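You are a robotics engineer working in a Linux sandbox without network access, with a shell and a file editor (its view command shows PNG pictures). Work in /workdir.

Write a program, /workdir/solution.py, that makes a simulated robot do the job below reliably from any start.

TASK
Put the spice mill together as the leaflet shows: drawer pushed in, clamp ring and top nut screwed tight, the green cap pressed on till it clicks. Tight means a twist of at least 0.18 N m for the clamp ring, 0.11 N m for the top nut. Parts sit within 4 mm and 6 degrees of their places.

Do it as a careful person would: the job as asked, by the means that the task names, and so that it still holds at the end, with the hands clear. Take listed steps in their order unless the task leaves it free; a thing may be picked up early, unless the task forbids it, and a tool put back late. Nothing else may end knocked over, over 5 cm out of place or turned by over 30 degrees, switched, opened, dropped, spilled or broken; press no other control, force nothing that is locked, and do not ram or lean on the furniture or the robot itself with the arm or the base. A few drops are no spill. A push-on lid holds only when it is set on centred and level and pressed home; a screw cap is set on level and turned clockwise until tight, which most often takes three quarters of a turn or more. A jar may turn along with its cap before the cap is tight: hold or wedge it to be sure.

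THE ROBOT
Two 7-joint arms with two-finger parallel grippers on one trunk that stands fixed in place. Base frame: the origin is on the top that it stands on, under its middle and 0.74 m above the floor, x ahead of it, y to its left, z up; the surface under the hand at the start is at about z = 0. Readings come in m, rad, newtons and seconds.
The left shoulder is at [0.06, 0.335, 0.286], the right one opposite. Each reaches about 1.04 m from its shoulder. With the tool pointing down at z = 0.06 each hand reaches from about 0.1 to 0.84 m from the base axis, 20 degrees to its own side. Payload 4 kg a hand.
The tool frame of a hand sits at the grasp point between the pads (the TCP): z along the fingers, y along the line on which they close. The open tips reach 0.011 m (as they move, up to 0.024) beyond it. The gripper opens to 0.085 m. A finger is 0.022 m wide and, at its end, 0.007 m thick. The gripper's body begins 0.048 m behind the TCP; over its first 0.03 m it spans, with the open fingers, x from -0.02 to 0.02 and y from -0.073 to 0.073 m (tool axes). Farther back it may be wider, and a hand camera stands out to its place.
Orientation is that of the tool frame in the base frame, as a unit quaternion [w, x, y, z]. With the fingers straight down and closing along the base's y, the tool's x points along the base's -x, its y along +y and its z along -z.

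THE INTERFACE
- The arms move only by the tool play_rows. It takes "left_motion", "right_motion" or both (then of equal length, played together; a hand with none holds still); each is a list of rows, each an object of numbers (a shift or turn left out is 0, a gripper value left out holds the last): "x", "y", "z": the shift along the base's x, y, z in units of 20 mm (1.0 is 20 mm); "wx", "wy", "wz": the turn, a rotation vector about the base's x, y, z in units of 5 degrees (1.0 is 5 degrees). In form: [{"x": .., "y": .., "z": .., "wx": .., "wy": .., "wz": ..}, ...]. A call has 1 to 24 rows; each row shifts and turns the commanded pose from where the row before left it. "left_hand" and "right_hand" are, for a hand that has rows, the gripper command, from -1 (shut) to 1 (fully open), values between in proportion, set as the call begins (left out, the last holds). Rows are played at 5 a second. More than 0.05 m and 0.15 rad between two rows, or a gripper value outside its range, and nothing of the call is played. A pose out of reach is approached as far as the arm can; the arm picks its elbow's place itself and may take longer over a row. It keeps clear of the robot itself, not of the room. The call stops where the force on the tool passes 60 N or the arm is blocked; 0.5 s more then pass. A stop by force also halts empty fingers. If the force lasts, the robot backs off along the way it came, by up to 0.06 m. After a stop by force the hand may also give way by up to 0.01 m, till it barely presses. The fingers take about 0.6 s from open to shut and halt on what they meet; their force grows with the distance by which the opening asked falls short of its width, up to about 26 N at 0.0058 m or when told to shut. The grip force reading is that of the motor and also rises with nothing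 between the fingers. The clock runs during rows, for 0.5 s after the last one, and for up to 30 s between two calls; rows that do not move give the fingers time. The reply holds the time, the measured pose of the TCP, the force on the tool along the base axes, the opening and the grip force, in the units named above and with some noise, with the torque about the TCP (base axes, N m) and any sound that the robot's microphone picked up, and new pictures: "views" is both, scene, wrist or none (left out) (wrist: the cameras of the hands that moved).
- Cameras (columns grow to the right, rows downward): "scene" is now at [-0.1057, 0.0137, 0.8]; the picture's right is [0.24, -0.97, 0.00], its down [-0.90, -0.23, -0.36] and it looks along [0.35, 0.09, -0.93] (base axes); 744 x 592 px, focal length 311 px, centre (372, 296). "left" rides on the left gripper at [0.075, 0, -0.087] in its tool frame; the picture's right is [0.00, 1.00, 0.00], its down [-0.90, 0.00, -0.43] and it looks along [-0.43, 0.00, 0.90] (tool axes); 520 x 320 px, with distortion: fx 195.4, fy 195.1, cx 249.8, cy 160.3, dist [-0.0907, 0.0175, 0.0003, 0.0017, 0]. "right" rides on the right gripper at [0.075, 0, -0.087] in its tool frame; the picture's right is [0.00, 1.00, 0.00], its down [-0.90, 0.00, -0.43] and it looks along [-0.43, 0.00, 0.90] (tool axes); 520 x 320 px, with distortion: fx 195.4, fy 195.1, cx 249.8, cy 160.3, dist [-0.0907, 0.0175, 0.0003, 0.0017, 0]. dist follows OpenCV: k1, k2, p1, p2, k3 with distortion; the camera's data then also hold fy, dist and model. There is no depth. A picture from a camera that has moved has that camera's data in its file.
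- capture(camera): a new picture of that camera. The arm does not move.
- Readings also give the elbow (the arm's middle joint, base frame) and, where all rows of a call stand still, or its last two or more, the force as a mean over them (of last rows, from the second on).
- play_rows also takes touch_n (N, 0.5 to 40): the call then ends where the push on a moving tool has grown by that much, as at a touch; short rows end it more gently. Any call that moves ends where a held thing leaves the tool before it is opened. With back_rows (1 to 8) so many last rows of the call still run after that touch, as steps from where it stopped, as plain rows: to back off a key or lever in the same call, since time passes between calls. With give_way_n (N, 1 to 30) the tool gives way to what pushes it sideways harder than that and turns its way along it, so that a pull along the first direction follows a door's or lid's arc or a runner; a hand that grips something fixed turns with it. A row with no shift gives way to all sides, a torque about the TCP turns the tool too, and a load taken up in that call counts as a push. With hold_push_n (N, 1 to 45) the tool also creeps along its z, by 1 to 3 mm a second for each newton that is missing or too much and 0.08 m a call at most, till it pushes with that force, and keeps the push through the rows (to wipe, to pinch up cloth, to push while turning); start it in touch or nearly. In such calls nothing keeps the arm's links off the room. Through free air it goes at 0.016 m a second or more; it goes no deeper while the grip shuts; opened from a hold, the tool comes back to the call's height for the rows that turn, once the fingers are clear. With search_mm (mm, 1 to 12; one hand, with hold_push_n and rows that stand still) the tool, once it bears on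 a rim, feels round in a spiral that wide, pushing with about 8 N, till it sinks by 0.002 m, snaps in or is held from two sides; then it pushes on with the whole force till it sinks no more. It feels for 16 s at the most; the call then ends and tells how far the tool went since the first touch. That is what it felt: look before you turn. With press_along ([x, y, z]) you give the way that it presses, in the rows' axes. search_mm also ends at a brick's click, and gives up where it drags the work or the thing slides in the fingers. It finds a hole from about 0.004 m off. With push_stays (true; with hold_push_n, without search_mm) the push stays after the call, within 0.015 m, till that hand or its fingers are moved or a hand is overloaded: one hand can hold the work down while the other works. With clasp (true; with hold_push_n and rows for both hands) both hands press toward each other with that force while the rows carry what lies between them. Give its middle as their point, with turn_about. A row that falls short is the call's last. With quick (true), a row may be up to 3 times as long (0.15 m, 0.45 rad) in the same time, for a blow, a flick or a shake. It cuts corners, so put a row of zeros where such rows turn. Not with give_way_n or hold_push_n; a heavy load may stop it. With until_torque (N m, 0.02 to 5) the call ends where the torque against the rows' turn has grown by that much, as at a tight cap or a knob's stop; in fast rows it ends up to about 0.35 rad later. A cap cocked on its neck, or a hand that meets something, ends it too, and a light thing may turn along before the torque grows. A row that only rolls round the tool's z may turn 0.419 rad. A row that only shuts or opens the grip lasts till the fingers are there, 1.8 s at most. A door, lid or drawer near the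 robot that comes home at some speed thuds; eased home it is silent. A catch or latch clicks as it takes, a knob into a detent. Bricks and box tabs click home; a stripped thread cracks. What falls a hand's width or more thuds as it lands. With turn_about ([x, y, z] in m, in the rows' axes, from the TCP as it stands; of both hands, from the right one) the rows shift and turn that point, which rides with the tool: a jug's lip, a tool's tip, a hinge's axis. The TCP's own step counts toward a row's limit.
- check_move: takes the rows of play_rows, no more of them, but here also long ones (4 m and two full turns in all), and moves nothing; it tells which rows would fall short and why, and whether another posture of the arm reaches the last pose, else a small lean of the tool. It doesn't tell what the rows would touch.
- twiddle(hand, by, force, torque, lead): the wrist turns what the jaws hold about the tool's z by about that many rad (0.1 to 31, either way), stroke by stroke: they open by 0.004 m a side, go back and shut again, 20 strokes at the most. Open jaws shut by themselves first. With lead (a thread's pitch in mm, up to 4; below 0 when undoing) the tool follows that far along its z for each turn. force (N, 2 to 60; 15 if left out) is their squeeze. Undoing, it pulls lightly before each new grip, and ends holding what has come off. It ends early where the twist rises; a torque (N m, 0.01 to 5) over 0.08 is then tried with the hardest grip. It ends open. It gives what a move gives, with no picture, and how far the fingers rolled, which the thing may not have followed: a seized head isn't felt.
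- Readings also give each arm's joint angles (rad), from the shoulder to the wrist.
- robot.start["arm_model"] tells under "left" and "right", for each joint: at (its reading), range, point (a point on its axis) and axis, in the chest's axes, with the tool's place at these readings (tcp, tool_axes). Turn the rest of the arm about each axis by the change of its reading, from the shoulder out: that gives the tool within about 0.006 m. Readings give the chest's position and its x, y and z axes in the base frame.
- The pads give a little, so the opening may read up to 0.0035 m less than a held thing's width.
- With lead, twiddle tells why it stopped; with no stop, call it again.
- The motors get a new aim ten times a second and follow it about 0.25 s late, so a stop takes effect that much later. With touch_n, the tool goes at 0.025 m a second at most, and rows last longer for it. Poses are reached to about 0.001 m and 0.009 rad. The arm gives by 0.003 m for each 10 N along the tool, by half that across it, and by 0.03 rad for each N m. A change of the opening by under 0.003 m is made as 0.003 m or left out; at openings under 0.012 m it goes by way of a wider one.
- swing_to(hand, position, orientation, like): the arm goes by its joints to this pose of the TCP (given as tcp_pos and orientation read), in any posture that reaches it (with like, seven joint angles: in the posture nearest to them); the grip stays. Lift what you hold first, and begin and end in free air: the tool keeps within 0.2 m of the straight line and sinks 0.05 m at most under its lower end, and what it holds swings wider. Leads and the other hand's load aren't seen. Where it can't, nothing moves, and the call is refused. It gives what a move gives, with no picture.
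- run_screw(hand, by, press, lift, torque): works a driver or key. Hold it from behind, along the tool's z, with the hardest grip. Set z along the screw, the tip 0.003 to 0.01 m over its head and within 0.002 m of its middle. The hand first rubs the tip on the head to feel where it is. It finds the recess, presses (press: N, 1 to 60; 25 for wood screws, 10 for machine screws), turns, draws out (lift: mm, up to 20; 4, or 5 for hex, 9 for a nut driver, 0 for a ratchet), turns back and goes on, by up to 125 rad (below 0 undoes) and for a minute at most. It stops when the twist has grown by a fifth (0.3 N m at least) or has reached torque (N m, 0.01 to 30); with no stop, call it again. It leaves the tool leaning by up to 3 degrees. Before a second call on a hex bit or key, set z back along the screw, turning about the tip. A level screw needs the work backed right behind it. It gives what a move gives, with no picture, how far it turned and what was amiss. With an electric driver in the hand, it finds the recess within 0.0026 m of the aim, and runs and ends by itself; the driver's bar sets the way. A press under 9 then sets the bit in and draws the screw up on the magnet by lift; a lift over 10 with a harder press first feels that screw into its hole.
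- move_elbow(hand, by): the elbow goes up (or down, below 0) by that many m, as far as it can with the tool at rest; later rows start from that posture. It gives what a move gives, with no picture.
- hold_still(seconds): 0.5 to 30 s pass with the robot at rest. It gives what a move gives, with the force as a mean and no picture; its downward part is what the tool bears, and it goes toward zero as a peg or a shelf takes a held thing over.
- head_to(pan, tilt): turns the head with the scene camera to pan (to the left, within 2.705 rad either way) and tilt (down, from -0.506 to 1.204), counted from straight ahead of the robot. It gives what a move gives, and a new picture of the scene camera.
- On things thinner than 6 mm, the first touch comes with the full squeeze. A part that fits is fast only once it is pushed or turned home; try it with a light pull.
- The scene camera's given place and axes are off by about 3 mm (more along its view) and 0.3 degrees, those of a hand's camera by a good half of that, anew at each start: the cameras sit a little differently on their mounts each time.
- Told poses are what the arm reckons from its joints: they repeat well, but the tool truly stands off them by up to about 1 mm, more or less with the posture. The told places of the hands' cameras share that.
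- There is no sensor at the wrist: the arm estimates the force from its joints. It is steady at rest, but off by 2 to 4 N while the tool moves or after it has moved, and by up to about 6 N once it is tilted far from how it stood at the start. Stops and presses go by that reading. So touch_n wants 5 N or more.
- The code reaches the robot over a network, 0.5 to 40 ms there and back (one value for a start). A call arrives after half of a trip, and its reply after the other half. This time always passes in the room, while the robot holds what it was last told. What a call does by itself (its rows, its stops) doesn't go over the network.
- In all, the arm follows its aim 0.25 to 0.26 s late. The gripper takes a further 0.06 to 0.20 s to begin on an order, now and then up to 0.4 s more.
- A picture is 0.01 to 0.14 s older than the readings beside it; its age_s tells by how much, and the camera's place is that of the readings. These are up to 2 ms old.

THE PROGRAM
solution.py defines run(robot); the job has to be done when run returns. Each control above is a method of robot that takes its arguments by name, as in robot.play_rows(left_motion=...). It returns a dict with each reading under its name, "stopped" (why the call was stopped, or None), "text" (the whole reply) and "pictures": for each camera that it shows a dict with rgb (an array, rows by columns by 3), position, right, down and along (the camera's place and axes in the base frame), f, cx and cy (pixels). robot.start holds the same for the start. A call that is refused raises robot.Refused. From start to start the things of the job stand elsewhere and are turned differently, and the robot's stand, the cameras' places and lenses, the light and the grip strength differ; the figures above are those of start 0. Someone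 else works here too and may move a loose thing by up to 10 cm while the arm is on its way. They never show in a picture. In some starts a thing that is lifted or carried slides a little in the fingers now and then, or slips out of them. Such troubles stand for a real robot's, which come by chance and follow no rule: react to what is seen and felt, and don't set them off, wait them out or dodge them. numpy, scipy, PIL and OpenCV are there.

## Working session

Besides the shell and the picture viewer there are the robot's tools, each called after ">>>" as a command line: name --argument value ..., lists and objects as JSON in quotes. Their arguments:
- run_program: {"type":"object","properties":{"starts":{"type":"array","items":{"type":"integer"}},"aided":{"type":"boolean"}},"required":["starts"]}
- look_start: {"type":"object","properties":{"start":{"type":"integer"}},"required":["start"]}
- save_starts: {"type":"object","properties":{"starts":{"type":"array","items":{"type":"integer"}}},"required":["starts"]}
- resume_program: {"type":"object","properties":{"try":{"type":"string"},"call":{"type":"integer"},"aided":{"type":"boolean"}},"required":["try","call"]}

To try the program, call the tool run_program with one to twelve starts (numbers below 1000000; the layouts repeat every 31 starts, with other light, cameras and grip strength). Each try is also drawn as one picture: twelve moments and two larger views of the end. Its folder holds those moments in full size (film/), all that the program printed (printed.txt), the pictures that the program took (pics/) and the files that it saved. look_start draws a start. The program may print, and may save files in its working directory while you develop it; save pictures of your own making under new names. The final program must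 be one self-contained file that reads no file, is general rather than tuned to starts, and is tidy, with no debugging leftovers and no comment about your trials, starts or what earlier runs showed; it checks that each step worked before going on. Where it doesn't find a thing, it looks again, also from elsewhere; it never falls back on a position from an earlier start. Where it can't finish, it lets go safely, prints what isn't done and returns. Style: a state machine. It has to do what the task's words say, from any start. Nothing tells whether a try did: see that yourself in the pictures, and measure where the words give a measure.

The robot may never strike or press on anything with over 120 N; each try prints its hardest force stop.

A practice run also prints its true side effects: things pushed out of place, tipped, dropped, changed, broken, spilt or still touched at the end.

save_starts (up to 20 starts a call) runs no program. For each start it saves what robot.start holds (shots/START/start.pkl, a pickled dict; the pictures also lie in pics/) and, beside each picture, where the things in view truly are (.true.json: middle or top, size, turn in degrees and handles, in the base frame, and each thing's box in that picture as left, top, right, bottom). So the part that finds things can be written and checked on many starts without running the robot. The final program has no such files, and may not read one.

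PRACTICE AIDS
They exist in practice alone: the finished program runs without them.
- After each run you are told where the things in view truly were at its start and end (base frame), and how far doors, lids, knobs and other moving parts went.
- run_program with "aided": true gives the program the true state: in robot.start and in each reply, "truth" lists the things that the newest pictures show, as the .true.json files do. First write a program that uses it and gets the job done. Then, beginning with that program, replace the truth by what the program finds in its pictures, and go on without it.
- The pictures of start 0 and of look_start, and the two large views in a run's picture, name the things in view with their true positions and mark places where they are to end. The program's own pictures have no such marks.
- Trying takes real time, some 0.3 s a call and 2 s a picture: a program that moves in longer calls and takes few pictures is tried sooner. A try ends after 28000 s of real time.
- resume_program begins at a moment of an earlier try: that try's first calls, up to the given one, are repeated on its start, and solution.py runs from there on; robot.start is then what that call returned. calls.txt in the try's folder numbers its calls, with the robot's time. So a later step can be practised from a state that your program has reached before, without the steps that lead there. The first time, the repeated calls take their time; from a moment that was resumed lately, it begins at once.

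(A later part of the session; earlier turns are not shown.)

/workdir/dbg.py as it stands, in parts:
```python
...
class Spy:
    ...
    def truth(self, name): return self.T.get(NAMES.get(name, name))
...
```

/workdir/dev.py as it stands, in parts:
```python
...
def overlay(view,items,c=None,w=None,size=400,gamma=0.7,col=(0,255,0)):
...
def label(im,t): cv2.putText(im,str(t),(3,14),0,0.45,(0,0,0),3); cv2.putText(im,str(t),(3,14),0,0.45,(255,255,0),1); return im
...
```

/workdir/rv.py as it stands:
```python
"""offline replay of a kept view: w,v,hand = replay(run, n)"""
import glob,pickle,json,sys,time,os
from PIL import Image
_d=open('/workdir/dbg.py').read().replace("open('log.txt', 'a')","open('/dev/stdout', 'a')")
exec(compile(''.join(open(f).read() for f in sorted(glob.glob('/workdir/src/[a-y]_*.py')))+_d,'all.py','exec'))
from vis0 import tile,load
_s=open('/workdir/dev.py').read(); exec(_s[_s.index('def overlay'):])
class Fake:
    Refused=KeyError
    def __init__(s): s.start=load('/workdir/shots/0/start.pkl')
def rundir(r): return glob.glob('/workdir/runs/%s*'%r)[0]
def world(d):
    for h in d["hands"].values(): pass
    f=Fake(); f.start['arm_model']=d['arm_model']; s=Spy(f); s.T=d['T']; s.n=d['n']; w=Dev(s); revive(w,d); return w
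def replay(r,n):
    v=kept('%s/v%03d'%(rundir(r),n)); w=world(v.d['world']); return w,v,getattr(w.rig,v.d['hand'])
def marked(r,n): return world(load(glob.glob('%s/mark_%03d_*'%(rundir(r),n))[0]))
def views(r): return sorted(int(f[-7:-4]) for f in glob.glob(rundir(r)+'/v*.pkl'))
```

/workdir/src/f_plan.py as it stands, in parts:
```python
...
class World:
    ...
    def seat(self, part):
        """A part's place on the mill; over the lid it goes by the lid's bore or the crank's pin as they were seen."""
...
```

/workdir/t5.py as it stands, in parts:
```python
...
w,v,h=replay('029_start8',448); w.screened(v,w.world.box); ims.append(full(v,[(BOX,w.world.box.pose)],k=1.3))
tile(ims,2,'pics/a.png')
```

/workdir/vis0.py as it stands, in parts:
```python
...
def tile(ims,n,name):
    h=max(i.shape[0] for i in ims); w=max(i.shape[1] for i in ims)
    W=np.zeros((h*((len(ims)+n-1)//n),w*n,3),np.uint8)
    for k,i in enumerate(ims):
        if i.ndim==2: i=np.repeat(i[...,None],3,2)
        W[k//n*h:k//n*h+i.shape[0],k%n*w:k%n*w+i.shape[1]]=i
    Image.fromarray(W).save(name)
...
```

```bash
cd /workdir; cat runs/030_start5/log.txt | cut -c1-200
```

```text
STATE SURVEY call 0 t 0.0 real 0
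     box at [328 115  53] tilt 0/0 err [-0.2 -0.6 -0.1] yaw -179.8
     drawer at [318 521  32] tilt 0/0 err [3.3 0.6 0. ] yaw 0.3
     burr ring at [237 381  23] tilt 0/0 err [ 3.3  0.4 -0. ]
     clamp ring at [311 329  20] tilt 0/0 err [ 3.4  0.6 -0. ]
     spindle at [393 321  77] tilt 0/0 err [ 3.2  1.1 -0.5]
     hopper at [498 -18  28] tilt 16/16 err [-1.9 -1.3 -2.1]
     lid at [ 364 -199   24] tilt 0/0 err [-1.4 -0.7 -0.1]
     thrust washer at [384 394  16] tilt 0/0 err [3.3 0.7 0. ]
     crank at [ 241 -134   35] tilt 0/0 err [-1.2 -0.9 -0.3] yaw 0.6
     lock collar at [344 390  16] tilt 0/0 err [ 3.6  0.3 -0. ]
     top nut at [188 -70   9] tilt 0/33 err [-0.2 -0.8 -6.5]
     knob at [ 218 -286   13] tilt 90/90 err [-0.1  0.2 -0.3]
     cap at [ 181 -172    6] tilt 0/0 err [-0.2 -0.9 -0.6]
STATE BOX call 25 t 45.1 real 82
  #29 t81 inspect box at [327 116  53] tilt 0/0 err [-1.2  0.1  0. ] yaw -179.5 q 0.33(t0) 0.35(t0)
  #32 t89 front at [327 116  53] tilt 0/0 err [-1.2  0.1  0. ] yaw 0.5
  #37 t107 close_on box left pitch 0 open 59 now 44.8 True
  #42 t116 set_down box [312.  30.  53.] tilt 0
  #50 t134 calib left [0.4 2.2 0.5] at [312  30  53] tilt 0/0 err [ 0.5 -0.8 -0. ] yaw 0.5
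  #58 t158 calib right [ 1.   0.7 -2.2] at [310  31  53] tilt 0/0 err [-0.5 -0.1 -0. ] yaw 0.1
STATE DRAWER call 58 t 158.2 real 191
  #64 t174 inspect drawer at [316 520  32] tilt 0/0 err [ 0.6  0.4 -0. ] yaw 0.2 q 0.28(t0) 0.27(t0)
  #68 t187 close_on drawer left pitch 0 open 20 now 7.2 True
  #69 t188 hold drawer change [-0.2 -0.   0. ] [0.1 0.  0.2] ['0.53/342'] at [316 520  32] tilt 0/0 err [ 0.9  0.3 -0. ] yaw 0.1
  #72 t195 mill True ['0.59/406'] moved [ 0.7 -0.4] at [311  30  53] tilt 0/0 err [ 0.1 -0.5 -0.1] yaw 0.4
  #72 t195 slide drawer kept [-0.1  0.1  0.1] [ 0.2 -0.2 -0.2] ['0.62/346'] at [344 158 113] tilt 0/0 err [-0.3  0.3 -0.3] yaw 0.3
  #74 t197 mill True ['0.49/266'] moved [-0.7 -0.5] at [310  30  53] tilt 0/0 err [-0.6 -1.  -0.1] yaw 0.3
  #74 t197 slide drawer kept [-0.1  0.2  0.6] [-0.2 -0.1 -0.2] ['0.65/359'] at [344 158  46] tilt 0/0 err [ 0.6 -0.1 -0.1] yaw 0.3
  #77 t202 mill True ['0.55/317'] moved [-0.  -0.2] at [310  30  53] tilt 0/0 err [-0.6 -1.2 -0.1] yaw 0.5
STATE PUSH_DRAWER call 79 t 205.1 real 253
  #81 t207 mill True ['0.67/318'] moved [0.8 0.1] at [311  30  53] tilt 0/0 err [ 0.2 -1.1 -0.2] yaw 0.3
  #81 t207 seated drawer True ['0.65/242'] at [324  77  42] tilt 0/0 err [ 0.1 -0.7 -0.2] yaw 0.4
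  #90 t219 mill True ['0.67/320'] moved [-0.  -0.1] at [311  30  53] tilt 0/0 err [ 0.2 -0.2 -0.2] yaw 0.3
  #90 t219 seated drawer True ['0.59/143'] at [317  50  42] tilt 0/0 err [-0.4 -0.1 -0.2] yaw 0.2
STATE BURR_RING call 90 t 219.4 real 275
  #94 t226 inspect burr ring at [234 381  23] tilt 0/0 err [ 0.4  0.5 -0. ] q 0.31(t0) 0.28(t0)
  #97 t236 close_on burr ring left pitch -30 open 50 now 35.6 True
  #102 t245 set_down burr ring [382. 210.  23.] tilt 0
  #104 t247 inspect burr ring at [382 207  23] tilt 0/0 err [-0.2 -0.6 -0. ] q 0.46(t0)
  #108 t258 close_on burr ring left pitch 0 open 50 now 35.6 True
  #109 t259 hold burr ring change [-1.9 -0.   0. ] [-0.  0. -0.] ['0.41/132'] at [383 209  23] tilt 0/0 err [ 1.6  1.1 -0. ]
  #112 t264 mill True ['0.74/211'] moved [-0.1  0.8] at [311  31  53] tilt 0/0 err [ 0.1  0.6 -0.1] yaw 0.5
  #112 t264 slide burr ring kept [0.  0.  1.2] [0. 0. 0.] ['0.44/135'] at [286  55 136] tilt 0/0 err [-0.6  0.7  0.7]
  #119 t274 peck True at 7.6 x 4 [-1.3 -0.2]
  #120 t276 feel_in True [-1.3 -0.1  0.3] F [-1.7  3.6 -0.5]
  #125 t281 mill True ['0.70/204'] moved [ 0.4 -0.4] at [312  30  53] tilt 0/0 err [ 0.5  0.1 -0.1] yaw 0.5
  #125 t281 seated burr ring True ['0.65/123'] at [311  31  89] tilt 0/0 err [-0.1 -0.4 -0.1]
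STATE CLAMP_RING call 125 t 281.4 real 364
  #130 t290 inspect clamp ring at [309 329  20] tilt 0/0 err [ 0.8  0.5 -0. ] q 0.39(t0) 0.38(t0)
  #134 t301 close_on clamp ring left pitch 0 open 68 now 54.0 True
  #135 t302 hold clamp ring change [-0.6  0.  -0. ] [-0. -0.  0.] ['0.41/272'] at [308 328  20] tilt 0/0 err [ 0.5 -0.   0. ]
  #138 t308 mill True ['0.69/190'] moved [-0.3  0.3] at [311  30  53] tilt 0/0 err [ 0.3  0.5 -0.2] yaw 0.4
  #138 t308 slide clamp ring kept [-0.  0. -0.] [-0. -0.  0.] ['0.33/271'] at [287  54 137] tilt 0/0 err [ 0.9 -0.6 -0.5]
  #141 t313 feel_in True [ 0.5 -0.   0.1] F [-0.9  0.1  0.2]
STATE TIGHTEN_CLAMP_RING call 141 t 313.2 real 403
  #144 t322 brace right [-49.4  88.6  62.1] [-0.1  0.8 -0.6] F [ 1.4 -0.9  1.3]
  #145 said: fingers rolled: 9.006 | strokes: 4
  #147 said: fingers rolled: 9.006 | strokes: 4
  #149 said: fingers rolled: 0.716 | strokes: 2 | stopped: the twist at the wrist rose to the torque asked for
  #151 said: fingers rolled: 0.0 | strokes: 2 | stopped: the twist at the wrist rose to the torque asked for
  #160 t445 mill True ['0.89/125'] moved [0.7 0. ] at [312  30  53] tilt 0/0 err [ 1.  -0.5 -0.1] yaw 0.1
  #160 t445 seated clamp ring True ['0.55/148'] at [311  30  96] tilt 0/0 err [ 0.1 -0.8 -0.1]
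STATE SPINDLE call 160 t 445.3 real 646
  #164 t452 inspect spindle at [390 319  77] tilt 0/0 err [ 0.  -0.8 -0.5] q 0.28(t0) 0.29(t0)
  #168 t458 close_on spindle left pitch 0 open 25 now 10.8 True
  #169 t459 hold spindle change [-0.5  0.1  0. ] [ 0.  0. -0.] ['0.55/174'] at [391 319  77] tilt 0/0 err [ 0.5 -1.3 -0.5]
  #172 t465 mill True ['0.82/118'] moved [0.  0.2] at [312  31  53] tilt 0/0 err [ 1.  -0.3 -0. ] yaw 0.2
  #172 t465 slide spindle kept [-0.   0.1  0.9] [ 0. -0. -0.] ['0.54/175'] at [288  54 196] tilt 0/0 err [-0.9  1.3  0.1]
  #176 t474 feel_in True [1.4 0.8 0.5] F [-0.9  4.3  1.4]
  #181 t478 mill True ['0.83/126'] moved [ 0.1 -0.2] at [312  30  53] tilt 0/0 err [ 1.1 -0.5 -0. ] yaw 0.1
  #181 t478 seated spindle True ['0.45/136'] at [311  29 131] tilt 0/0 err [ 0.3 -0.9 -0.5]
STATE HOPPER call 181 t 478.9 real 701
  #185 t485 inspect hopper at [500 -18  29] tilt 15/15 err [-0.2 -0.5 -1. ] q 0.41(t15) 0.39(t15)
  #189 t499 close_on hopper left pitch 0 open 17 now 4.4 True
  #195 t512 set_down hopper [283. 250.  35.] tilt 0
  #200 t519 inspect hopper at [282 250  35] tilt 0/0 err [-0.  -0.2  0. ] q 0.35(t0) 0.38(t0)
  #203 t523 close_on hopper left pitch 0 open 17 now 4.4 True
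  #204 t524 hold hopper change [-1.2  0.1  0. ] [ 0.6 -0.  -0. ] ['0.41/352'] at [282 248  35] tilt 1/0 err [ 0.  -0.5 -0. ]
  #207 t530 mill True ['0.79/216'] moved [0.1 0. ] at [312  31  53] tilt 0/0 err [ 1.2 -0.5 -0. ] yaw 0.2
  #207 t530 slide hopper change [-0.2  1.4  2.5] [-2.7  0.2  0. ] ['0.70/351'] at [294  60 253] tilt 3/3 err [-0.3  1.  -0.7]
  #213 t550 feel_in True [ 0.4  0.5 -0.9] F [-1.8  2.6  0.3]
  #218 t555 mill True ['0.73/193'] moved [-0.4 -0.2] at [312  30  53] tilt 0/0 err [ 0.8 -0.6  0. ] yaw 0.2
  #218 t555 seated hopper True ['0.61/362'] at [312  30 121] tilt 0/0 err [ 0.4  0.2 -0. ]
STATE LID call 218 t 555.4 real 818
  #222 t562 inspect lid at [ 365 -198   24] tilt 0/0 err [ 0.3 -0.1 -0. ] q 0.30(t0) 0.36(t0)
  #227 t576 close_on lid right pitch 0 open 42 now 28.1 True
  #228 t577 hold lid change [0.1 0.1 0. ] [-0. -0. -0.] ['0.65/222'] at [ 365 -198   24] tilt 0/0 err [-0.5 -0.  -0. ]
  #231 t581 mill True ['0.75/104'] moved [-1.1  0.6] at [311  31  53] tilt 0/0 err [-0.3 -0.   0. ] yaw -0.1
  #231 t581 slide lid kept [-0.   0.   0.3] [-0. -0. -0.] ['0.74/222'] at [294   0 239] tilt 0/0 err [-0.1  0.3 -0.6]
  #235 t590 peck True at 32.4 x 1 [-0.8  0.1]
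  #236 t595 feel_in True [ 0.2  0.4 -0.3] F [-0.2 -1.2  3. ]
  #241 t600 mill True ['0.87/80'] moved [0.  0.2] at [311  31  53] tilt 0/0 err [-0.2  0.2 -0. ] yaw -0.2
  #241 t600 seated lid True ['0.69/171'] at [311  31 150] tilt 0/0 err [ 0.2  0.4 -0. ]
STATE THRUST_WASHER call 241 t 600.6 real 878
  #244 t609 inspect thrust washer at [381 393  16] tilt 0/0 err [ 0.4 -0.2  0. ] q 0.54(t0)
  #247 t616 close_on thrust washer left pitch 0 open 38 now 23.2 True
  #248 t617 hold thrust washer change [-0.6  0.   0. ] [ 0.  0. -0.] ['0.51/67'] at [381 393  16] tilt 0/1 err [-0.2  0.9 -0.9]
  #251 t623 mill True ['0.84/83'] moved [ 1.4 -0.5] at [312  31  53] tilt 0/0 err [ 1.2 -0.4  0. ] yaw 0.2
  #251 t623 seated lid True ['0.50/171'] at [312  30 150] tilt 0/0 err [ 1.2 -0.5  0. ]
  #251 t623 slide thrust washer kept [-0.   0.  -0.3] [-0.  0.  0.] ['0.56/67'] at [286  56 232] tilt 0/1 err [-0.6  0.6 -0.5]
  #255 t632 feel_in True [ 0.6 -0.1 -0.2] F [-0.7  2.2 -1. ]
  #260 t638 mill True ['0.84/85'] moved [ 0.1 -0.2] at [312  30  53] tilt 0/0 err [ 1.2 -0.6  0. ] yaw 0.2
  #260 t638 seated thrust washer True ['0.54/58'] at [311  31 166] tilt 0/0 err [-0.7  0.7  0. ]
STATE CRANK call 260 t 638.1 real 925
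  #264 t643 inspect crank at [ 242 -134   35] tilt 0/0 err [-0.3 -0.6 -0.2] yaw 0.4 q 0.31(t0) 0.44(t0)
  #267 t651 close_on crank left pitch 0 open 36 now 22.4 True
  #268 t651 hold crank change [-2.4  0.1  0. ] [-0.  -0.  -0.2] ['0.60/175'] at [ 242 -131   35] tilt 0/0 err [-0.1  1.7 -0.2] yaw 0.5
  #271 t656 mill True ['0.82/83'] moved [-0.2  0.1] at [312  31  53] tilt 0/0 err [ 1.1 -0.4  0. ] yaw 0.2
  #271 t656 seated lid True ['0.53/164'] at [312  30 150] tilt 0/0 err [ 0.4 -0.1  0.1]
  #271 t656 slide crank kept [ 0.7  0.  -0.1] [-0.2 -0.4 -0. ] ['0.73/185'] at [266  77 249] tilt 0/0 err [-0.4  0.7 -0.7] yaw 0.1
  #277 t671 peck True at 27.4 x 3 [-0.7 -0.6]
  #279 t679 peck True at 11.8 x 1 [-0.1 -0.9]
  #281 t685 peck True at 8.0 x 1 [ 0.7 -0.5]
  #282 t686 feel_in True [ 0.9 -1.   2.5] F [-2.7  1.1 -3.8]
  #287 t691 mill True ['0.76/116'] moved [ 0.7 -0.1] at [313  30  53] tilt 0/0 err [ 1.8 -0.6  0. ] yaw 0.3
  #287 t691 seated crank True ['0.66/188'] at [279  39 193] tilt 0/5 err [ 0.9 -0.6 -0.2] yaw 0.2
STATE LOCK_COLLAR call 287 t 691.5 real 1041
  #294 t703 inspect lock collar at [340 390  16] tilt 0/0 err [ 0.5 -0.1  0. ] q 0.14(t0) 0.19(t0) 0.66(t0)
  #297 t712 close_on lock collar left pitch 0 open 34 now 20.0 True
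  #298 t713 hold lock collar change [-6.7 -0.   0. ] [-0.  0.  0.] ['0.46/47'] at [340 383  16] tilt 0/0 err [ 0.3 -6.8  0. ]
  #301 t719 mill True ['0.78/117'] moved [-0.4 -0.3] at [312  30  53] tilt 0/0 err [ 1.4 -0.8  0.1] yaw 0.2
  #301 t719 seated lid True ['0.52/168'] at [311  30 150] tilt 0/0 err [ 0.5 -0.2  0.1]
  #301 t719 seated crank True ['0.64/168'] at [278  40 193] tilt 0/4 err [ 0.5 -0.4 -0.2] yaw 1.2
  #301 t719 slide lock collar change [ 0.  -0.   8.6] [ 0. -0.  0.] ['0.55/52'] at [288  55 225] tilt 0/0 err [-5.   5.1 -8.9]
  #304 t726 feel_in True [-0.2 -0.7  4.9] F [-0.4  1.6 -1.3]
  #309 t731 mill True ['0.79/125'] moved [ 0.7 -0.1] at [313  30  53] tilt 0/0 err [ 2.1 -0.9  0.1] yaw 0.4
  #309 t731 seated lock collar True ['0.68/46'] at [311  30 187] tilt 0/90 err [-18.3  12.   29.1]
STATE TOP_NUT call 309 t 731.3 real 1096
  #315 t742 inspect top nut at [190 -69  14] tilt 20/32 err [ 1.7  0.1 -1.1] q 0.26(t0) 0.15(t19) 0.27(t0)
  #320 t759 close_on top nut right pitch -15 open 42 now 28.1 True
  #325 t768 set_down top nut [ 281. -170.   20.] tilt 0
  #330 t776 inspect top nut at [ 280 -171   21] tilt 0/0 err [-0.   0.1 -0.5] q 0.35(t0) 0.33(t0)
  #334 t787 close_on top nut right pitch 0 open 42 now 27.6 True
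  #335 t788 hold top nut change [ 1.4  0.  -0. ] [-0. -0. -0.] ['0.43/78'] at [ 280 -169   21] tilt 0/0 err [-0.1  1.7 -0.5]
  #338 t792 mill True ['0.88/78'] moved [-2.   0.8] at [311  31  53] tilt 0/0 err [ 0.2 -0.2  0.1] yaw -0.1
  #338 t792 seated lid True ['0.68/145'] at [310  31 150] tilt 0/0 err [ 0.4 -0.1  0.1]
  #338 t792 seated crank True ['0.62/222'] at [279  39 193] tilt 0/5 err [ 0.6 -0.7 -0.2] yaw -1.4
  #338 t792 slide top nut kept [0.  0.  0.5] [ 0. -0.  0.] ['0.45/77'] at [295  -1 241] tilt 0/0 err [0.7 1.1 0.1]
  #341 t797 feel_in True [ 0.3  0.1 -0.5] F [0.8 0.8 3.5]
STATE TIGHTEN_TOP_NUT call 341 t 797.9 real 1192
  #342 t798 seated crank True ['0.72/134'] at [280  38 193] tilt 0/3 err [ 0.9 -1.7 -0.2] yaw -0.9
  #345 t808 brace left [ 14.4 -74.7 168.8] [-0.1 -0.9 -0.3] F [ 2.1  6.  -2.3]
  #346 said: fingers rolled: 9.006 | strokes: 4
  #348 said: fingers rolled: 9.006 | strokes: 4
  #350 said: fingers rolled: 9.006 | strokes: 5
  #352 said: fingers rolled: 9.006 | strokes: 5
  #354 said: fingers rolled: 1.484 | strokes: 3 | stopped: the twist at the wrist rose to the torque asked for
  #356 said: fingers rolled: 0.401 | strokes: 2 | stopped: the twist at the wrist rose to the torque asked for
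  #366 t1035 mill True ['0.79/100'] moved [-0.7 -0.2] at [310  31  53] tilt 0/0 err [-0.6  0.7  0.1] yaw -0.0
  #366 t1035 seated top nut True ['0.49/79'] at [309  32 200] tilt 0/1 err [0.5 0.7 0.6]
STATE KNOB call 366 t 1035.8 real 1893
  #370 t1044 inspect knob at [ 217 -285   13] tilt 90/90 err [-0.5  0.5 -0.4] q 0.23(t90) 0.31(t90)
  #373 t1050 close_on knob right pitch 45 open 40 now 25.2 True
  #379 t1063 set_down knob [ 361. -190.   25.] tilt 0
  #382 t1067 inspect knob at [ 360 -191   25] tilt 0/180 err [ 0.1  0.3 -0. ] q 0.50(t0)
  #385 t1072 close_on knob right pitch 0 open 40 now 25.2 True
  #386 t1073 hold knob change [ 0.4 -0.   0. ] [-0. -0.  0.] ['0.60/53'] at [ 360 -190   25] tilt 0/179 err [-0.2  0.7 -0. ]
  #389 t1079 mill True ['0.79/71'] moved [-0.2 -0.1] at [310  31  53] tilt 0/0 err [-0.8  0.5  0.1] yaw -0.0
  #389 t1079 seated lid True ['0.53/103'] at [309  31 150] tilt 0/0 err [-1.5 -0.1  0.1]
  #389 t1079 seated crank True ['0.65/164'] at [302  62 193] tilt 0/1 err [ 0.9  0.1 -0.2] yaw 1.9
  #389 t1079 slide knob kept [-0.   0.  -0.3] [ 0. -0. -0.] ['0.65/53'] at [216  55 260] tilt 0/180 err [ 0.   0.4 -0.3]
  #391 t1081 mill True ['0.80/105'] moved [0.4 0.5] at [311  31  53] tilt 0/0 err [-0.4  1.   0.1] yaw 0.0
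  #391 t1081 seated lid True ['0.64/154'] at [309  30 150] tilt 0/0 err [-0.9 -1.   0.1]
  #391 t1081 seated crank True ['0.52/167'] at [299  61 193] tilt 0/1 err [-1.8 -1.1 -0.2] yaw -2.8
  #391 t1081 slide knob kept [-0.  -0.  -0.1] [ 0. -0. -0.] ['0.68/53'] at [260 100 259] tilt 0/180 err [-0.2  0.1 -0.7]
  #395 t1089 peck True at 28.8 x 1 [0.5 0.4]
  #396 t1093 feel_in True [ 1.  -0.2 -1. ] F [-0.4  1.8  7.3]
  #401 t1098 mill True ['0.75/107'] moved [-0.2 -0.3] at [310  31  53] tilt 0/0 err [-0.6  0.8  0.1] yaw 0.0
  #401 t1098 seated knob True ['0.53/65'] at [294  92 194] tilt 0/177 err [-0.4 -0.3  2.1]
STATE CAP call 401 t 1098.5 real 2022
  #403 t1101 inspect cap at [ 181 -171    7] tilt 0/0 err [-0.5 -0.3 -0.5] q 0.41(t0)
  #408 t1118 close_on cap left pitch 0 open 30 now 15.6 True
  #409 t1119 hold cap change [-2.4  0.1 -0. ] [ 0. -0.  0.] ['0.35/39'] at [ 183 -171    7] tilt 0/0 err [ 1.9  0.1 -0.5]
  #412 t1126 mill True ['0.78/64'] moved [ 1.8 -0.3] at [312  30  53] tilt 0/0 err [1.1 0.4 0.1] yaw 0.1
  #412 t1126 seated lid True ['0.50/82'] at [311  30 150] tilt 0/0 err [ 0.8 -0.3  0.1]
  #412 t1126 seated crank True ['0.50/170'] at [302  61 193] tilt 0/3 err [ 0.3 -0.6  0.9] yaw -0.7
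  #412 t1126 slide cap kept [-0.  -0.   0.8] [-0. -0.  0.] ['0.62/39'] at [281 126 253] tilt 0/0 err [-0.2  1.5  0.3]
  #420 t1140 mill True ['0.80/67'] moved [ 0.2 -0.2] at [312  30  53] tilt 0/0 err [1.3 0.3 0.2] yaw 0.2
  #420 t1140 seated lid True ['0.47/94'] at [311  30 150] tilt 0/0 err [ 0.7 -0.5  0.2]
  #420 t1140 seated crank True ['0.53/193'] at [301  62 193] tilt 0/5 err [ 0.2 -1.5  0.9] yaw -1.1
  #420 t1140 slide cap kept [-0. -0. -1.] [-0.  0. -0.] ['0.50/40'] at [286 125 255] tilt 0/15 err [-0.   1.9 -0.2]
  #428 t1154 mill True ['0.81/68'] moved [ 0.  -0.2] at [312  30  53] tilt 0/0 err [1.3 0.1 0.2] yaw 0.2
  #428 t1154 seated lid True ['0.46/102'] at [311  31 150] tilt 0/0 err [-0.1 -0.4  0.2]
  #428 t1154 seated crank True ['0.47/173'] at [302  62 193] tilt 0/5 err [ 0.5 -1.7  0.9] yaw -1.0
  #428 t1154 slide cap kept [-0.   0.  -1.3] [-0.  0. -0.] ['0.49/40'] at [283 126 255] tilt 0/18 err [ 0.3  1.6 -1.2]
  #436 t1169 mill True ['0.80/67'] moved [-0.1  0.2] at [312  30  53] tilt 0/0 err [1.2 0.2 0.2] yaw 0.1
  #436 t1169 seated lid True ['0.46/98'] at [311  31 150] tilt 0/0 err [-0.1 -0.1  0.2]
  #436 t1169 seated crank True ['0.47/201'] at [300  65 193] tilt 0/5 err [-0.7  1.   0.9] yaw -0.9
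  #436 t1169 slide cap kept [-0.  -0.  -1.3] [-0.  0.  0.] ['0.49/40'] at [284 126 254] tilt 0/20 err [-0.2  1.  -0.6]
  RAISE the cap does not click
MISHAP in CAP call 441
STATE RECOVER call 441 t 1179.7 real 2233
  #446 t1188 set_down cap [342. 210.  18.] tilt 0
  #451 t1205 mill True ['0.60/160'] moved [0.3 1. ] at [313  31  53] tilt 0/0 err [1.5 1.2 0.2] yaw 0.2
     cap at [343 211  19] tilt 0/0 err [ 0.7  0.5 -0.5]
STATE CAP call 472 t 1237.1 real 2298
  #474 t1241 inspect cap at [342 212  19] tilt 0/0 err [-0.1  1.  -0.5] q 0.61(t0)
  #480 t1259 close_on cap left pitch 0 open 30 now 15.6 True
  #481 t1260 hold cap change [-0.6 -0.  -0. ] [-0. -0.  0.] ['0.35/42'] at [343 212  19] tilt 0/0 err [ 0.9  1.2 -0.5]
  #484 t1264 mill True ['0.80/73'] moved [-0.3 -0.9] at [312  30  53] tilt 0/0 err [1.3 0.3 0.2] yaw 0.2
  #484 t1264 seated lid True ['0.51/98'] at [311  31 150] tilt 0/0 err [-0.4  0.1  0.3]
  #484 t1264 seated crank True ['0.50/205'] at [300  65 193] tilt 0/5 err [-1.  1.  1.] yaw 0.2
  #484 t1264 slide cap kept [-0.   0.  -0.8] [ 0. -0. -0.] ['0.59/42'] at [283 128 254] tilt 0/0 err [0.1 0.4 0.2]
  #491 t1277 mill True ['0.81/62'] moved [ 0.2 -0.1] at [312  30  53] tilt 0/0 err [1.5 0.2 0.3] yaw 0.2
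  #491 t1277 seated lid True ['0.55/89'] at [312  30 150] tilt 0/0 err [0.5 0.2 0.3]
  #491 t1277 seated crank True ['0.56/189'] at [300  63 193] tilt 0/4 err [-1.   0.9  1. ] yaw -0.2
  #491 t1277 slide cap kept [-0.  -0.  -0.7] [-0.  0. -0.] ['0.61/42'] at [273 123 253] tilt 0/0 err [0.5 0.1 0. ]
  #499 t1291 mill True ['0.84/64'] moved [-0.2  0.3] at [312  31  53] tilt 0/0 err [1.3 0.5 0.3] yaw 0.3
  #499 t1291 seated lid True ['0.54/94'] at [311  31 150] tilt 0/0 err [-0.   0.1  0.3]
  #499 t1291 seated crank True ['0.55/171'] at [300  62 193] tilt 0/5 err [-0.2 -1.2  1.1] yaw -1.4
  #499 t1291 slide cap change [-0.   0.  -2.3] [ 0.  0. -0.] ['0.48/40'] at [273 123 257] tilt 0/14 err [-0.5  0.5  1. ]
  #507 t1305 mill True ['0.83/61'] moved [ 0.3 -0.4] at [313  30  53] tilt 0/0 err [1.6 0.1 0.3] yaw 0.3
  #507 t1305 seated lid True ['0.58/94'] at [311  30 150] tilt 0/0 err [ 0.5 -0.7  0.3]
  #507 t1305 seated crank True ['0.53/171'] at [300  61 193] tilt 0/4 err [-0.2 -1.8  1.1] yaw -1.2
  #507 t1305 slide cap kept [ 0.  -0.  -0.3] [ 0.  0. -0.] ['0.41/40'] at [273 122 255] tilt 0/20 err [-0.1  0.5  1. ]
  RAISE the cap does not click
MISHAP in CAP call 512
STATE RECOVER call 512 t 1316.8 real 2499
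  RAISE there is no room to set the cap down
MISHAP in RECOVER call 513
STATE RECOVER call 513 t 1317.7 real 2501
  RAISE there is no room to set the cap down
MISHAP in RECOVER call 514
STATE RECOVER call 514 t 1319.0 real 2504
  RAISE there is no room to set the cap down
MISHAP in RECOVER call 515
STATE RECOVER call 515 t 1320.3 real 2508
  RAISE there is no room to set the cap down
MISHAP in RECOVER call 516
STATE RECOVER call 516 t 1321.6 real 2511
  RAISE there is no room to set the cap down
MISHAP in RECOVER call 517
  RAISE there is no room to set the cap down
END FAILED [] t 1324.2 real 2517
```

```bash
cd /workdir; cat runs/030_start5/joints.txt | awk '$1>=409 && $1<=440' | cut -c1-260
```

```text
409 1119.6 2048 play l 1 [ 178.5 -171.    24.5] [ 68  48 -14  91  16  42  91] [-1.1  2.4  1.5] 0.0156 
410 1120.8 2050 play l 3 [ 178.6 -170.6   59.7] [ 67  45 -15  90  15  47  91] [-0.7  1.2 -2.6] 0.0156 
411 1125.3 2059 play l 19 [282.2 122.7 271.4] [ 47   2   5 111   0  67  32] [-1.2  1.  -0.6] 0.0156 
412 1126.0 2061 play l 1 [282.  122.2 271.3] [ 47   2   4 111   0  67  32] [-1.2  1.  -1.1] 0.0156 
413 1128.4 2067 play l 3 [293.   88.  253.2] [ 48   8   3 109  -1  63  30] [-2.5  3.3 -0.2] 0.0156 
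414 1129.1 2069 play l 1 [293.7  88.2 244.7] [ 48   8   3 110  -1  62  30] [-1.3  3.1 -0.4] 0.0156 
415 1133.9 2084 play l 23 [294.2  89.1 229.9] [ 52   9   7 112  -1  59  31] [-2.7  3.   1.2] 0.0156 stopped in row 21 (left hand): the force on the tool changed by as much as was asked; the commanded pose now lies on the row's line, as far along as t
416 1135.7 2094 play l 6 [294.   88.9 227.6] [ 52   9   7 112  -1  59  31] [-3.1  4.1  7.6] 0.0156 
417 1137.6 2103 play l 7 [293.7  88.9 253.6] [ 52   7   7 109  -1  64  31] [-2.9  1.9 -2.7] 0.0156 
418 1138.3 2105 play l 1 [284.1 122.9 271.5] [ 50   2   8 111  -1  66  33] [-1.3  1.1 -1.8] 0.0156 
419 1139.5 2107 swin l 0 [286.5 120.7 272.7] [ 50   3   8 111  -1  67  33] [-1.8  2.3 -2.1] 0.0156 
420 1140.2 2110 play l 1 [287.2 120.7 272.8] [ 50   3   8 111  -1  67  33] [-2.9  1.6 -1. ] 0.0156 
421 1142.5 2116 play l 3 [294.2  88.1 254.4] [ 51   7   6 109  -1  64  31] [-0.4  4.4  0.6] 0.0156 
422 1143.3 2118 play l 1 [293.9  88.  246.4] [ 51   8   6 110  -1  62  31] [-1.   1.5 -0.7] 0.0156 
423 1148.7 2137 play l 23 [294.3  88.3 228.8] [ 50   9   6 112  -1  59  31] [-2.9  3.2  3.1] 0.0156 stopped in row 23 (left hand): the force on the tool changed by as much as was asked; the commanded pose now lies on the row's line, as far along as t
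424 1150.2 2146 play l 5 [294.7  88.1 227.4] [ 50   9   6 112  -1  59  31] [-1.5  4.2  8.2] 0.0156 
425 1152.2 2153 play l 7 [293.7  88.7 254.1] [ 50   7   5 109  -1  64  31] [-2.6  2.  -2.5] 0.0156 
426 1153.1 2156 play l 1 [284.2 122.  271.8] [ 48   2   6 111   0  67  33] [-1.  -0.1 -0.9] 0.0156 
427 1154.1 2158 swin l 0 [284.5 121.4 272.8] [ 48   2   6 111   0  67  33] [-1.1  0.4 -1.4] 0.0156 
428 1154.8 2160 play l 1 [284.5 121.4 272.8] [ 48   2   6 111   0  67  33] [-1.2  0.4 -1.3] 0.0156 
429 1157.1 2164 play l 3 [294.4  87.9 253.9] [ 50   8   5 109  -1  64  30] [-2.8  4.5  0.5] 0.0156 
430 1157.9 2165 play l 1 [294.3  87.9 246.9] [ 50   8   5 110  -1  62  30] [-0.6  0.3  0.4] 0.0156 
431 1163.3 2181 play l 23 [294.6  88.8 229.1] [ 50   9   5 112  -1  59  30] [-2.   3.7  1.8] 0.0156 stopped in row 23 (left hand): the force on the tool changed by as much as was asked; the commanded pose now lies on the row's line, as far along as t
432 1164.8 2187 play l 5 [295.   88.6 227.4] [ 50  10   4 112  -1  59  30] [-2.2  6.6  9.4] 0.0156 
433 1166.5 2193 play l 6 [293.5  88.2 253.8] [ 49   8   4 109  -1  64  30] [-2.7  2.9 -3.5] 0.0156 
434 1167.3 2195 play l 1 [285.7 121.4 271.4] [ 47   3   5 111   0  67  33] [0.2 2.3 0.5] 0.0156 
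435 1168.3 2197 swin l 0 [285.  121.7 272.5] [ 47   2   5 111   0  67  33] [-1.5  2.3 -1.1] 0.0156 
436 1169.0 2199 play l 1 [285.  121.8 272.4] [ 47   3   5 111   0  67  33] [-1.5  2.3 -1.1] 0.0156 
437 1171.4 2203 play l 3 [292.5  90.6 254.7] [ 43   7  -2 109   0  64  29] [-0.5  4.8  0.2] 0.0156 
438 1172.1 2205 play l 1 [292.6  90.6 246.3] [ 43   8  -3 110   0  62  29] [-0.5  1.4  0.8] 0.0156 
439 1177.2 2222 play l 23 [292.9  91.6 226.6] [ 43   9  -3 112   1  58  29] [-2.2  6.2  7.5] 0.0156 
440 1178.0 2226 play l 1 [292.9  91.8 226.2] [ 43   9  -3 113   1  58  29] [-2.1  6.1  7. ] 0.0156 
```

```bash
cd /workdir; cat ex6.py | head -120; ls runs; cat runs/027_start10/printed.txt | cut -c1-250 | tail -80
```

```text
def run(robot):
    t0=time.time(); rig=Rig(robot); T=truth(robot.start); L,R=rig.hands
    def tool(h,y,z=0.19,x=0.32): return Pose([x,y,z],frame(-EZ,-h.side*EY))
    park={h:Pose(h.shoulder*[1,1,0]+0.36*heading(h.side*70)+0.33*EZ,frame(-EZ,heading(0))) for h in rig.hands}
    rig.play({h:h.across(h.aim,park[h]) for h in rig.hands}); snap(rig,'scene','scene')
    for h in rig.hands: print(h.joints,h.roll(h.pose),h.elbow)
    yc=T['white work board']['centre'][1]
    ys=yc+np.linspace(0.45,-0.45,8)
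    for k in range(4):
        goal={L:Pose([0.32,ys[k],0.19],frame(-EZ,-EY)),R:Pose([0.32,ys[k+4],0.19],frame(-EZ,EY))}
        goal[L]=goal[L].shifted(0.04*EY); goal[R]=goal[R].shifted(-0.04*EY)
        rig.play({h:h.across(h.aim,goal[h]) for h in rig.hands})
        for h in rig.hands:
            snap(rig,h.name,f'sv{k}{h.name}')
            if k in(0,3): print(np.round(h.joints,2),round(h.roll(h.pose)),round(h.strain(h.pose),2),rig.reply['stopped'])
    if T['spice mill box']['tilt']==0 and T['spice mill box']['centre'][0]>0.3:
        rig.play({h:h.across(h.aim,park[h]) for h in rig.hands})
        for h,n in((L,'spice mill box'),(R,'spice mill box')):
            c=np.array(T[n]['centre'])*[1,1,0]
            for i,(z,r,g) in enumerate([(0.19,-120,.085),(0.19,-40,.085),(0.19,40,.06),(0.19,120,.04),(0.17,120,.02),(0.17,0,0),(0.17,-120,.085)]):
                p=c+z*EZ
                rig.play({h:h.across(h.aim,Pose(p,h.unrolled(p,-EZ)@about(EZ,r)))+[]},{h:g}); snap(rig,h.name,f'cal{i}{h.name}')
            rig.play({h:h.across(h.aim,park[h])})
        print(robot.check_move(left_motion=[{'x':-10,'y':-10,'z':-14}]))
    print(time.time()-t0,rig.reply['time'])
002_start1
003_start0
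004_start0
005_start0
006_start11
006_start13
007_start0
007_start11
007_start7
008_start0
008_start1
008_start13
008_start2
008_start5
008_start7
009_start10
009_start5
010_start10
011_start10
012_start10
013_start10
014_start10
015_start10
016_start10
017_start10
018_start10
019_start10
020_start10
021_start10
022_start10
023_start10
024_start10
025_start10
026_start10
027_start10
028_start31
028_start33
028_start35
028_start36
028_start40
028_start43
028_start44
028_start45
029_start2
029_start8
030_start41
030_start5
knob left seen [-0.87  0.06  0.  ] 0.69 open 0.04 pitch 0
taken t 688.5 p [ 148.9 -107.8   67.6] err [-0.2  0.1  0.5] F [ 2.  -1.5  3. ] M [ 0.12  0.3  -0.01] op 0.026 | 
MARK knob_over call 262 t 692.7
knob_over box [ 0.76 -0.81  0.11] 0.31 0.71 73
  fit lid [310.73  10.67 138.42] [ 0. -0.  0.] 0.59 137
   T lid (array([311.,  12., 150.]), -30.0, 0, [0.138, 0.162])
  crank [309.32  12.71 170.04] 89.6 0.0 0.54 180 pin [309.79  74.72 215.53]
   T crank (array([311.,  44., 193.]), 91.0, 1, [0.169, 0.217])
knob in hand [-0.18  0.09  0.04] [ 0. -0.  0.] 0.72 59
   T knob (array([287.,  97., 259.]), -165.0, 0, [0.246, 0.272])
    err [ 1.25 -0.07]
knob in [ 0.75 -0.7  -1.66] F [-1.4 -0.1  3.1]
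   T knob (array([311.,  75., 195.]), -164.0, 0, [0.182, 0.208])
   T spindle (array([312.,  11., 132.]), -77.0, 0, [0.066, 0.197])
   T knob (array([311.,  75., 194.]), -165.0, 2, [0.181, 0.208])
   T crank (array([311.,  45., 193.]), 91.0, 2, [0.169, 0.217])
MARK knob_done call 271 t 707.1
cap left seen [-1.17 -0.71  0.  ] 0.47 open 0.03 pitch 0
taken t 718.2 p [ 243.9 -313.5   73.3] err [0.1 0.2 0.3] F [-1.5 -0.9  2.7] M [-0.02 -0.17  0.01] op 0.0161 | 
MARK cap_over call 279 t 721.9
cap_over box [ 0.01 -0.05  0.03] 0.13 0.72 68
  fit lid [311.28  10.49 138.41] [0. 0. 0.] 0.54 137
   T lid (array([312.,  12., 150.]), -30.0, 0, [0.138, 0.162])
  crank [309.58  11.68 170.06] 89.7 0.0 0.57 98 pin [309.9   73.68 215.57]
   T crank (array([311.,  45., 193.]), 91.0, 2, [0.169, 0.217])
cap in hand [-1.14  0.01  0.  ] [ 0. -0. -0.] 0.39 37
   T cap (array([285., 100., 253.]), -135.0, 0, [0.247, 0.26])
    err [-0.15 -0.08]
cap in [ 0.28 -0.65 -7.83] F [ 0.5 -2.7  1.7]
   T cap (array([310.,  74., 222.]), -135.0, 0, [0.215, 0.228])
   T spindle (array([312.,  11., 132.]), -77.0, 0, [0.066, 0.197])
MARK cap_on call 284 t 728.1
press 8 t 730.0 p [311.4  72.9 239.7] err [ 0.7  0.1 -0. ] F [ 0.1 -1.7  2.6] M [0.38 0.21 0.12] op 0.0161 | stopped in row 6 (left hand): the force on the tool changed by as much as was asked; the commanded pose now lies on the row's line, as far al
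   T cap (array([310.,  74., 221.]), -135.0, 0, [0.214, 0.227])
   T knob (array([310.,  74., 195.]), -164.0, 1, [0.182, 0.208])
   T crank (array([311.,  44., 193.]), 91.0, 1, [0.17, 0.217])
   T spindle (array([312.,  11., 132.]), -77.0, 0, [0.066, 0.197])
   T lid (array([312.,  12., 150.]), -29.0, 0, [0.138, 0.162])
   T box (array([311.,  10.,  53.]), -90.0, 0, [0.012, 0.094])
press 12 t 733.9 p [310.9  73.3 233.5] err [ 0.2  0.5 -0. ] F [ 1.3 -2.2  2.9] M [ 0.24  0.37 -0.04] op 0.0161 | heard: snap | stopped in row 13 (left hand): the force on the tool changed by as much as was asked; the commanded pose now lies on the ro
   T cap (array([311.,  73., 215.]), -135.0, 0, [0.209, 0.222])
   T knob (array([311.,  73., 195.]), -164.0, 0, [0.182, 0.209])
   T crank (array([311.,  43., 194.]), 91.0, 0, [0.17, 0.217])
   T spindle (array([312.,  11., 132.]), -77.0, 0, [0.066, 0.197])
   T lid (array([312.,  11., 150.]), -29.0, 0, [0.138, 0.162])
   T box (array([311.,  10.,  53.]), -90.0, 0, [0.012, 0.094])
press 18 t 738.0 p [311.8  73.6 231.8] err [ 1.1  0.8 -0. ] F [0.8 0.  4. ] M [ 0.25  0.29 -0.11] op 0.0161 | stopped in row 13 (left hand): the force on the tool changed by as much as was asked; the commanded pose now lies on the row's line, as far 
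   T cap (array([311.,  74., 215.]), -135.0, 1, [0.208, 0.222])
   T knob (array([311.,  74., 195.]), -165.0, 1, [0.182, 0.208])
   T crank (array([311.,  43., 193.]), 91.0, 1, [0.17, 0.217])
   T spindle (array([312.,  11., 132.]), -77.0, 0, [0.066, 0.197])
   T lid (array([312.,  12., 150.]), -29.0, 0, [0.138, 0.162])
   T box (array([311.,  10.,  53.]), -90.0, 0, [0.012, 0.094])
   T cap (array([311.,  75., 214.]), -135.0, 1, [0.207, 0.221])
   T knob (array([311.,  75., 195.]), -165.0, 1, [0.181, 0.208])
   T crank (array([311.,  45., 193.]), 91.0, 1, [0.169, 0.217])
   T spindle (array([312.,  11., 132.]), -77.0, 0, [0.066, 0.197])
   T lid (array([311.,  12., 150.]), -29.0, 0, [0.138, 0.162])
   T hopper (array([312.,  11., 121.]), 32.0, 0, [0.098, 0.144])
   T box (array([311.,  10.,  53.]), -90.0, 0, [0.012, 0.094])
MARK cap_done call 293 t 741.8
178.87084364891052
```

```bash
cd /workdir; ls runs/030_start41/film runs/030_start5/film; cat > t.py <<'E'
from rv import *
ims=[]
for n in (290,292,294,298,301,309):
    try: w,v,h=replay('030_start5',n)
    except Exception as e: print(n,e); continue
    p=w.world.parts['lock collar']; t=w.s.truth('lock collar')
    c=np.array(t['centre']) if n<309 else w.world.seat(p).p
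    ims.append(label(overlay(v,[],c=c,w=0.07,size=400),n))
tile(ims,3,'pics/a.png')
E
python3 t.py; python3 -c "
from rv import *
print(views('030_start5'))"
```

```text
runs/030_start41/film:
00_0s.png
01_20s.png
02_44s.png
03_95s.png
04_119s.png
05_159s.png
06_211s.png
07_262s.png
08_386s.png
09_483s.png
10_614s.png
11_739s.png

runs/030_start5/film:
00_0s.png
01_38s.png
02_87s.png
03_140s.png
04_205s.png
05_260s.png
06_430s.png
07_533s.png
08_738s.png
09_1059s.png
10_1177s.png
11_1324s.png
290 [Errno 2] No such file or directory: '/workdir/runs/030_start5/v290.pkl'
292 [Errno 2] No such file or directory: '/workdir/runs/030_start5/v292.pkl'
[6, 8, 10, 12, 14, 17, 19, 21, 23, 25, 27, 29, 32, 45, 47, 50, 53, 55, 58, 62, 64, 69, 72, 74, 77, 81, 90, 92, 94, 104, 109, 112, 125, 128, 130, 135, 138, 160, 162, 164, 169, 172, 181, 183, 185, 198, 200, 204, 207, 218, 220, 222, 228, 231, 241, 244, 248, 251, 260, 262, 264, 268, 271, 287, 289, 291, 294, 298, 301, 309, 311, 313, 315, 328, 330, 335, 338, 342, 366, 368, 370, 382, 386, 389, 391, 401, 403, 409, 412, 420, 428, 436, 451, 453, 455, 457, 459, 461, 464, 466, 468, 470, 472, 474, 481, 484, 491, 499, 507]
```

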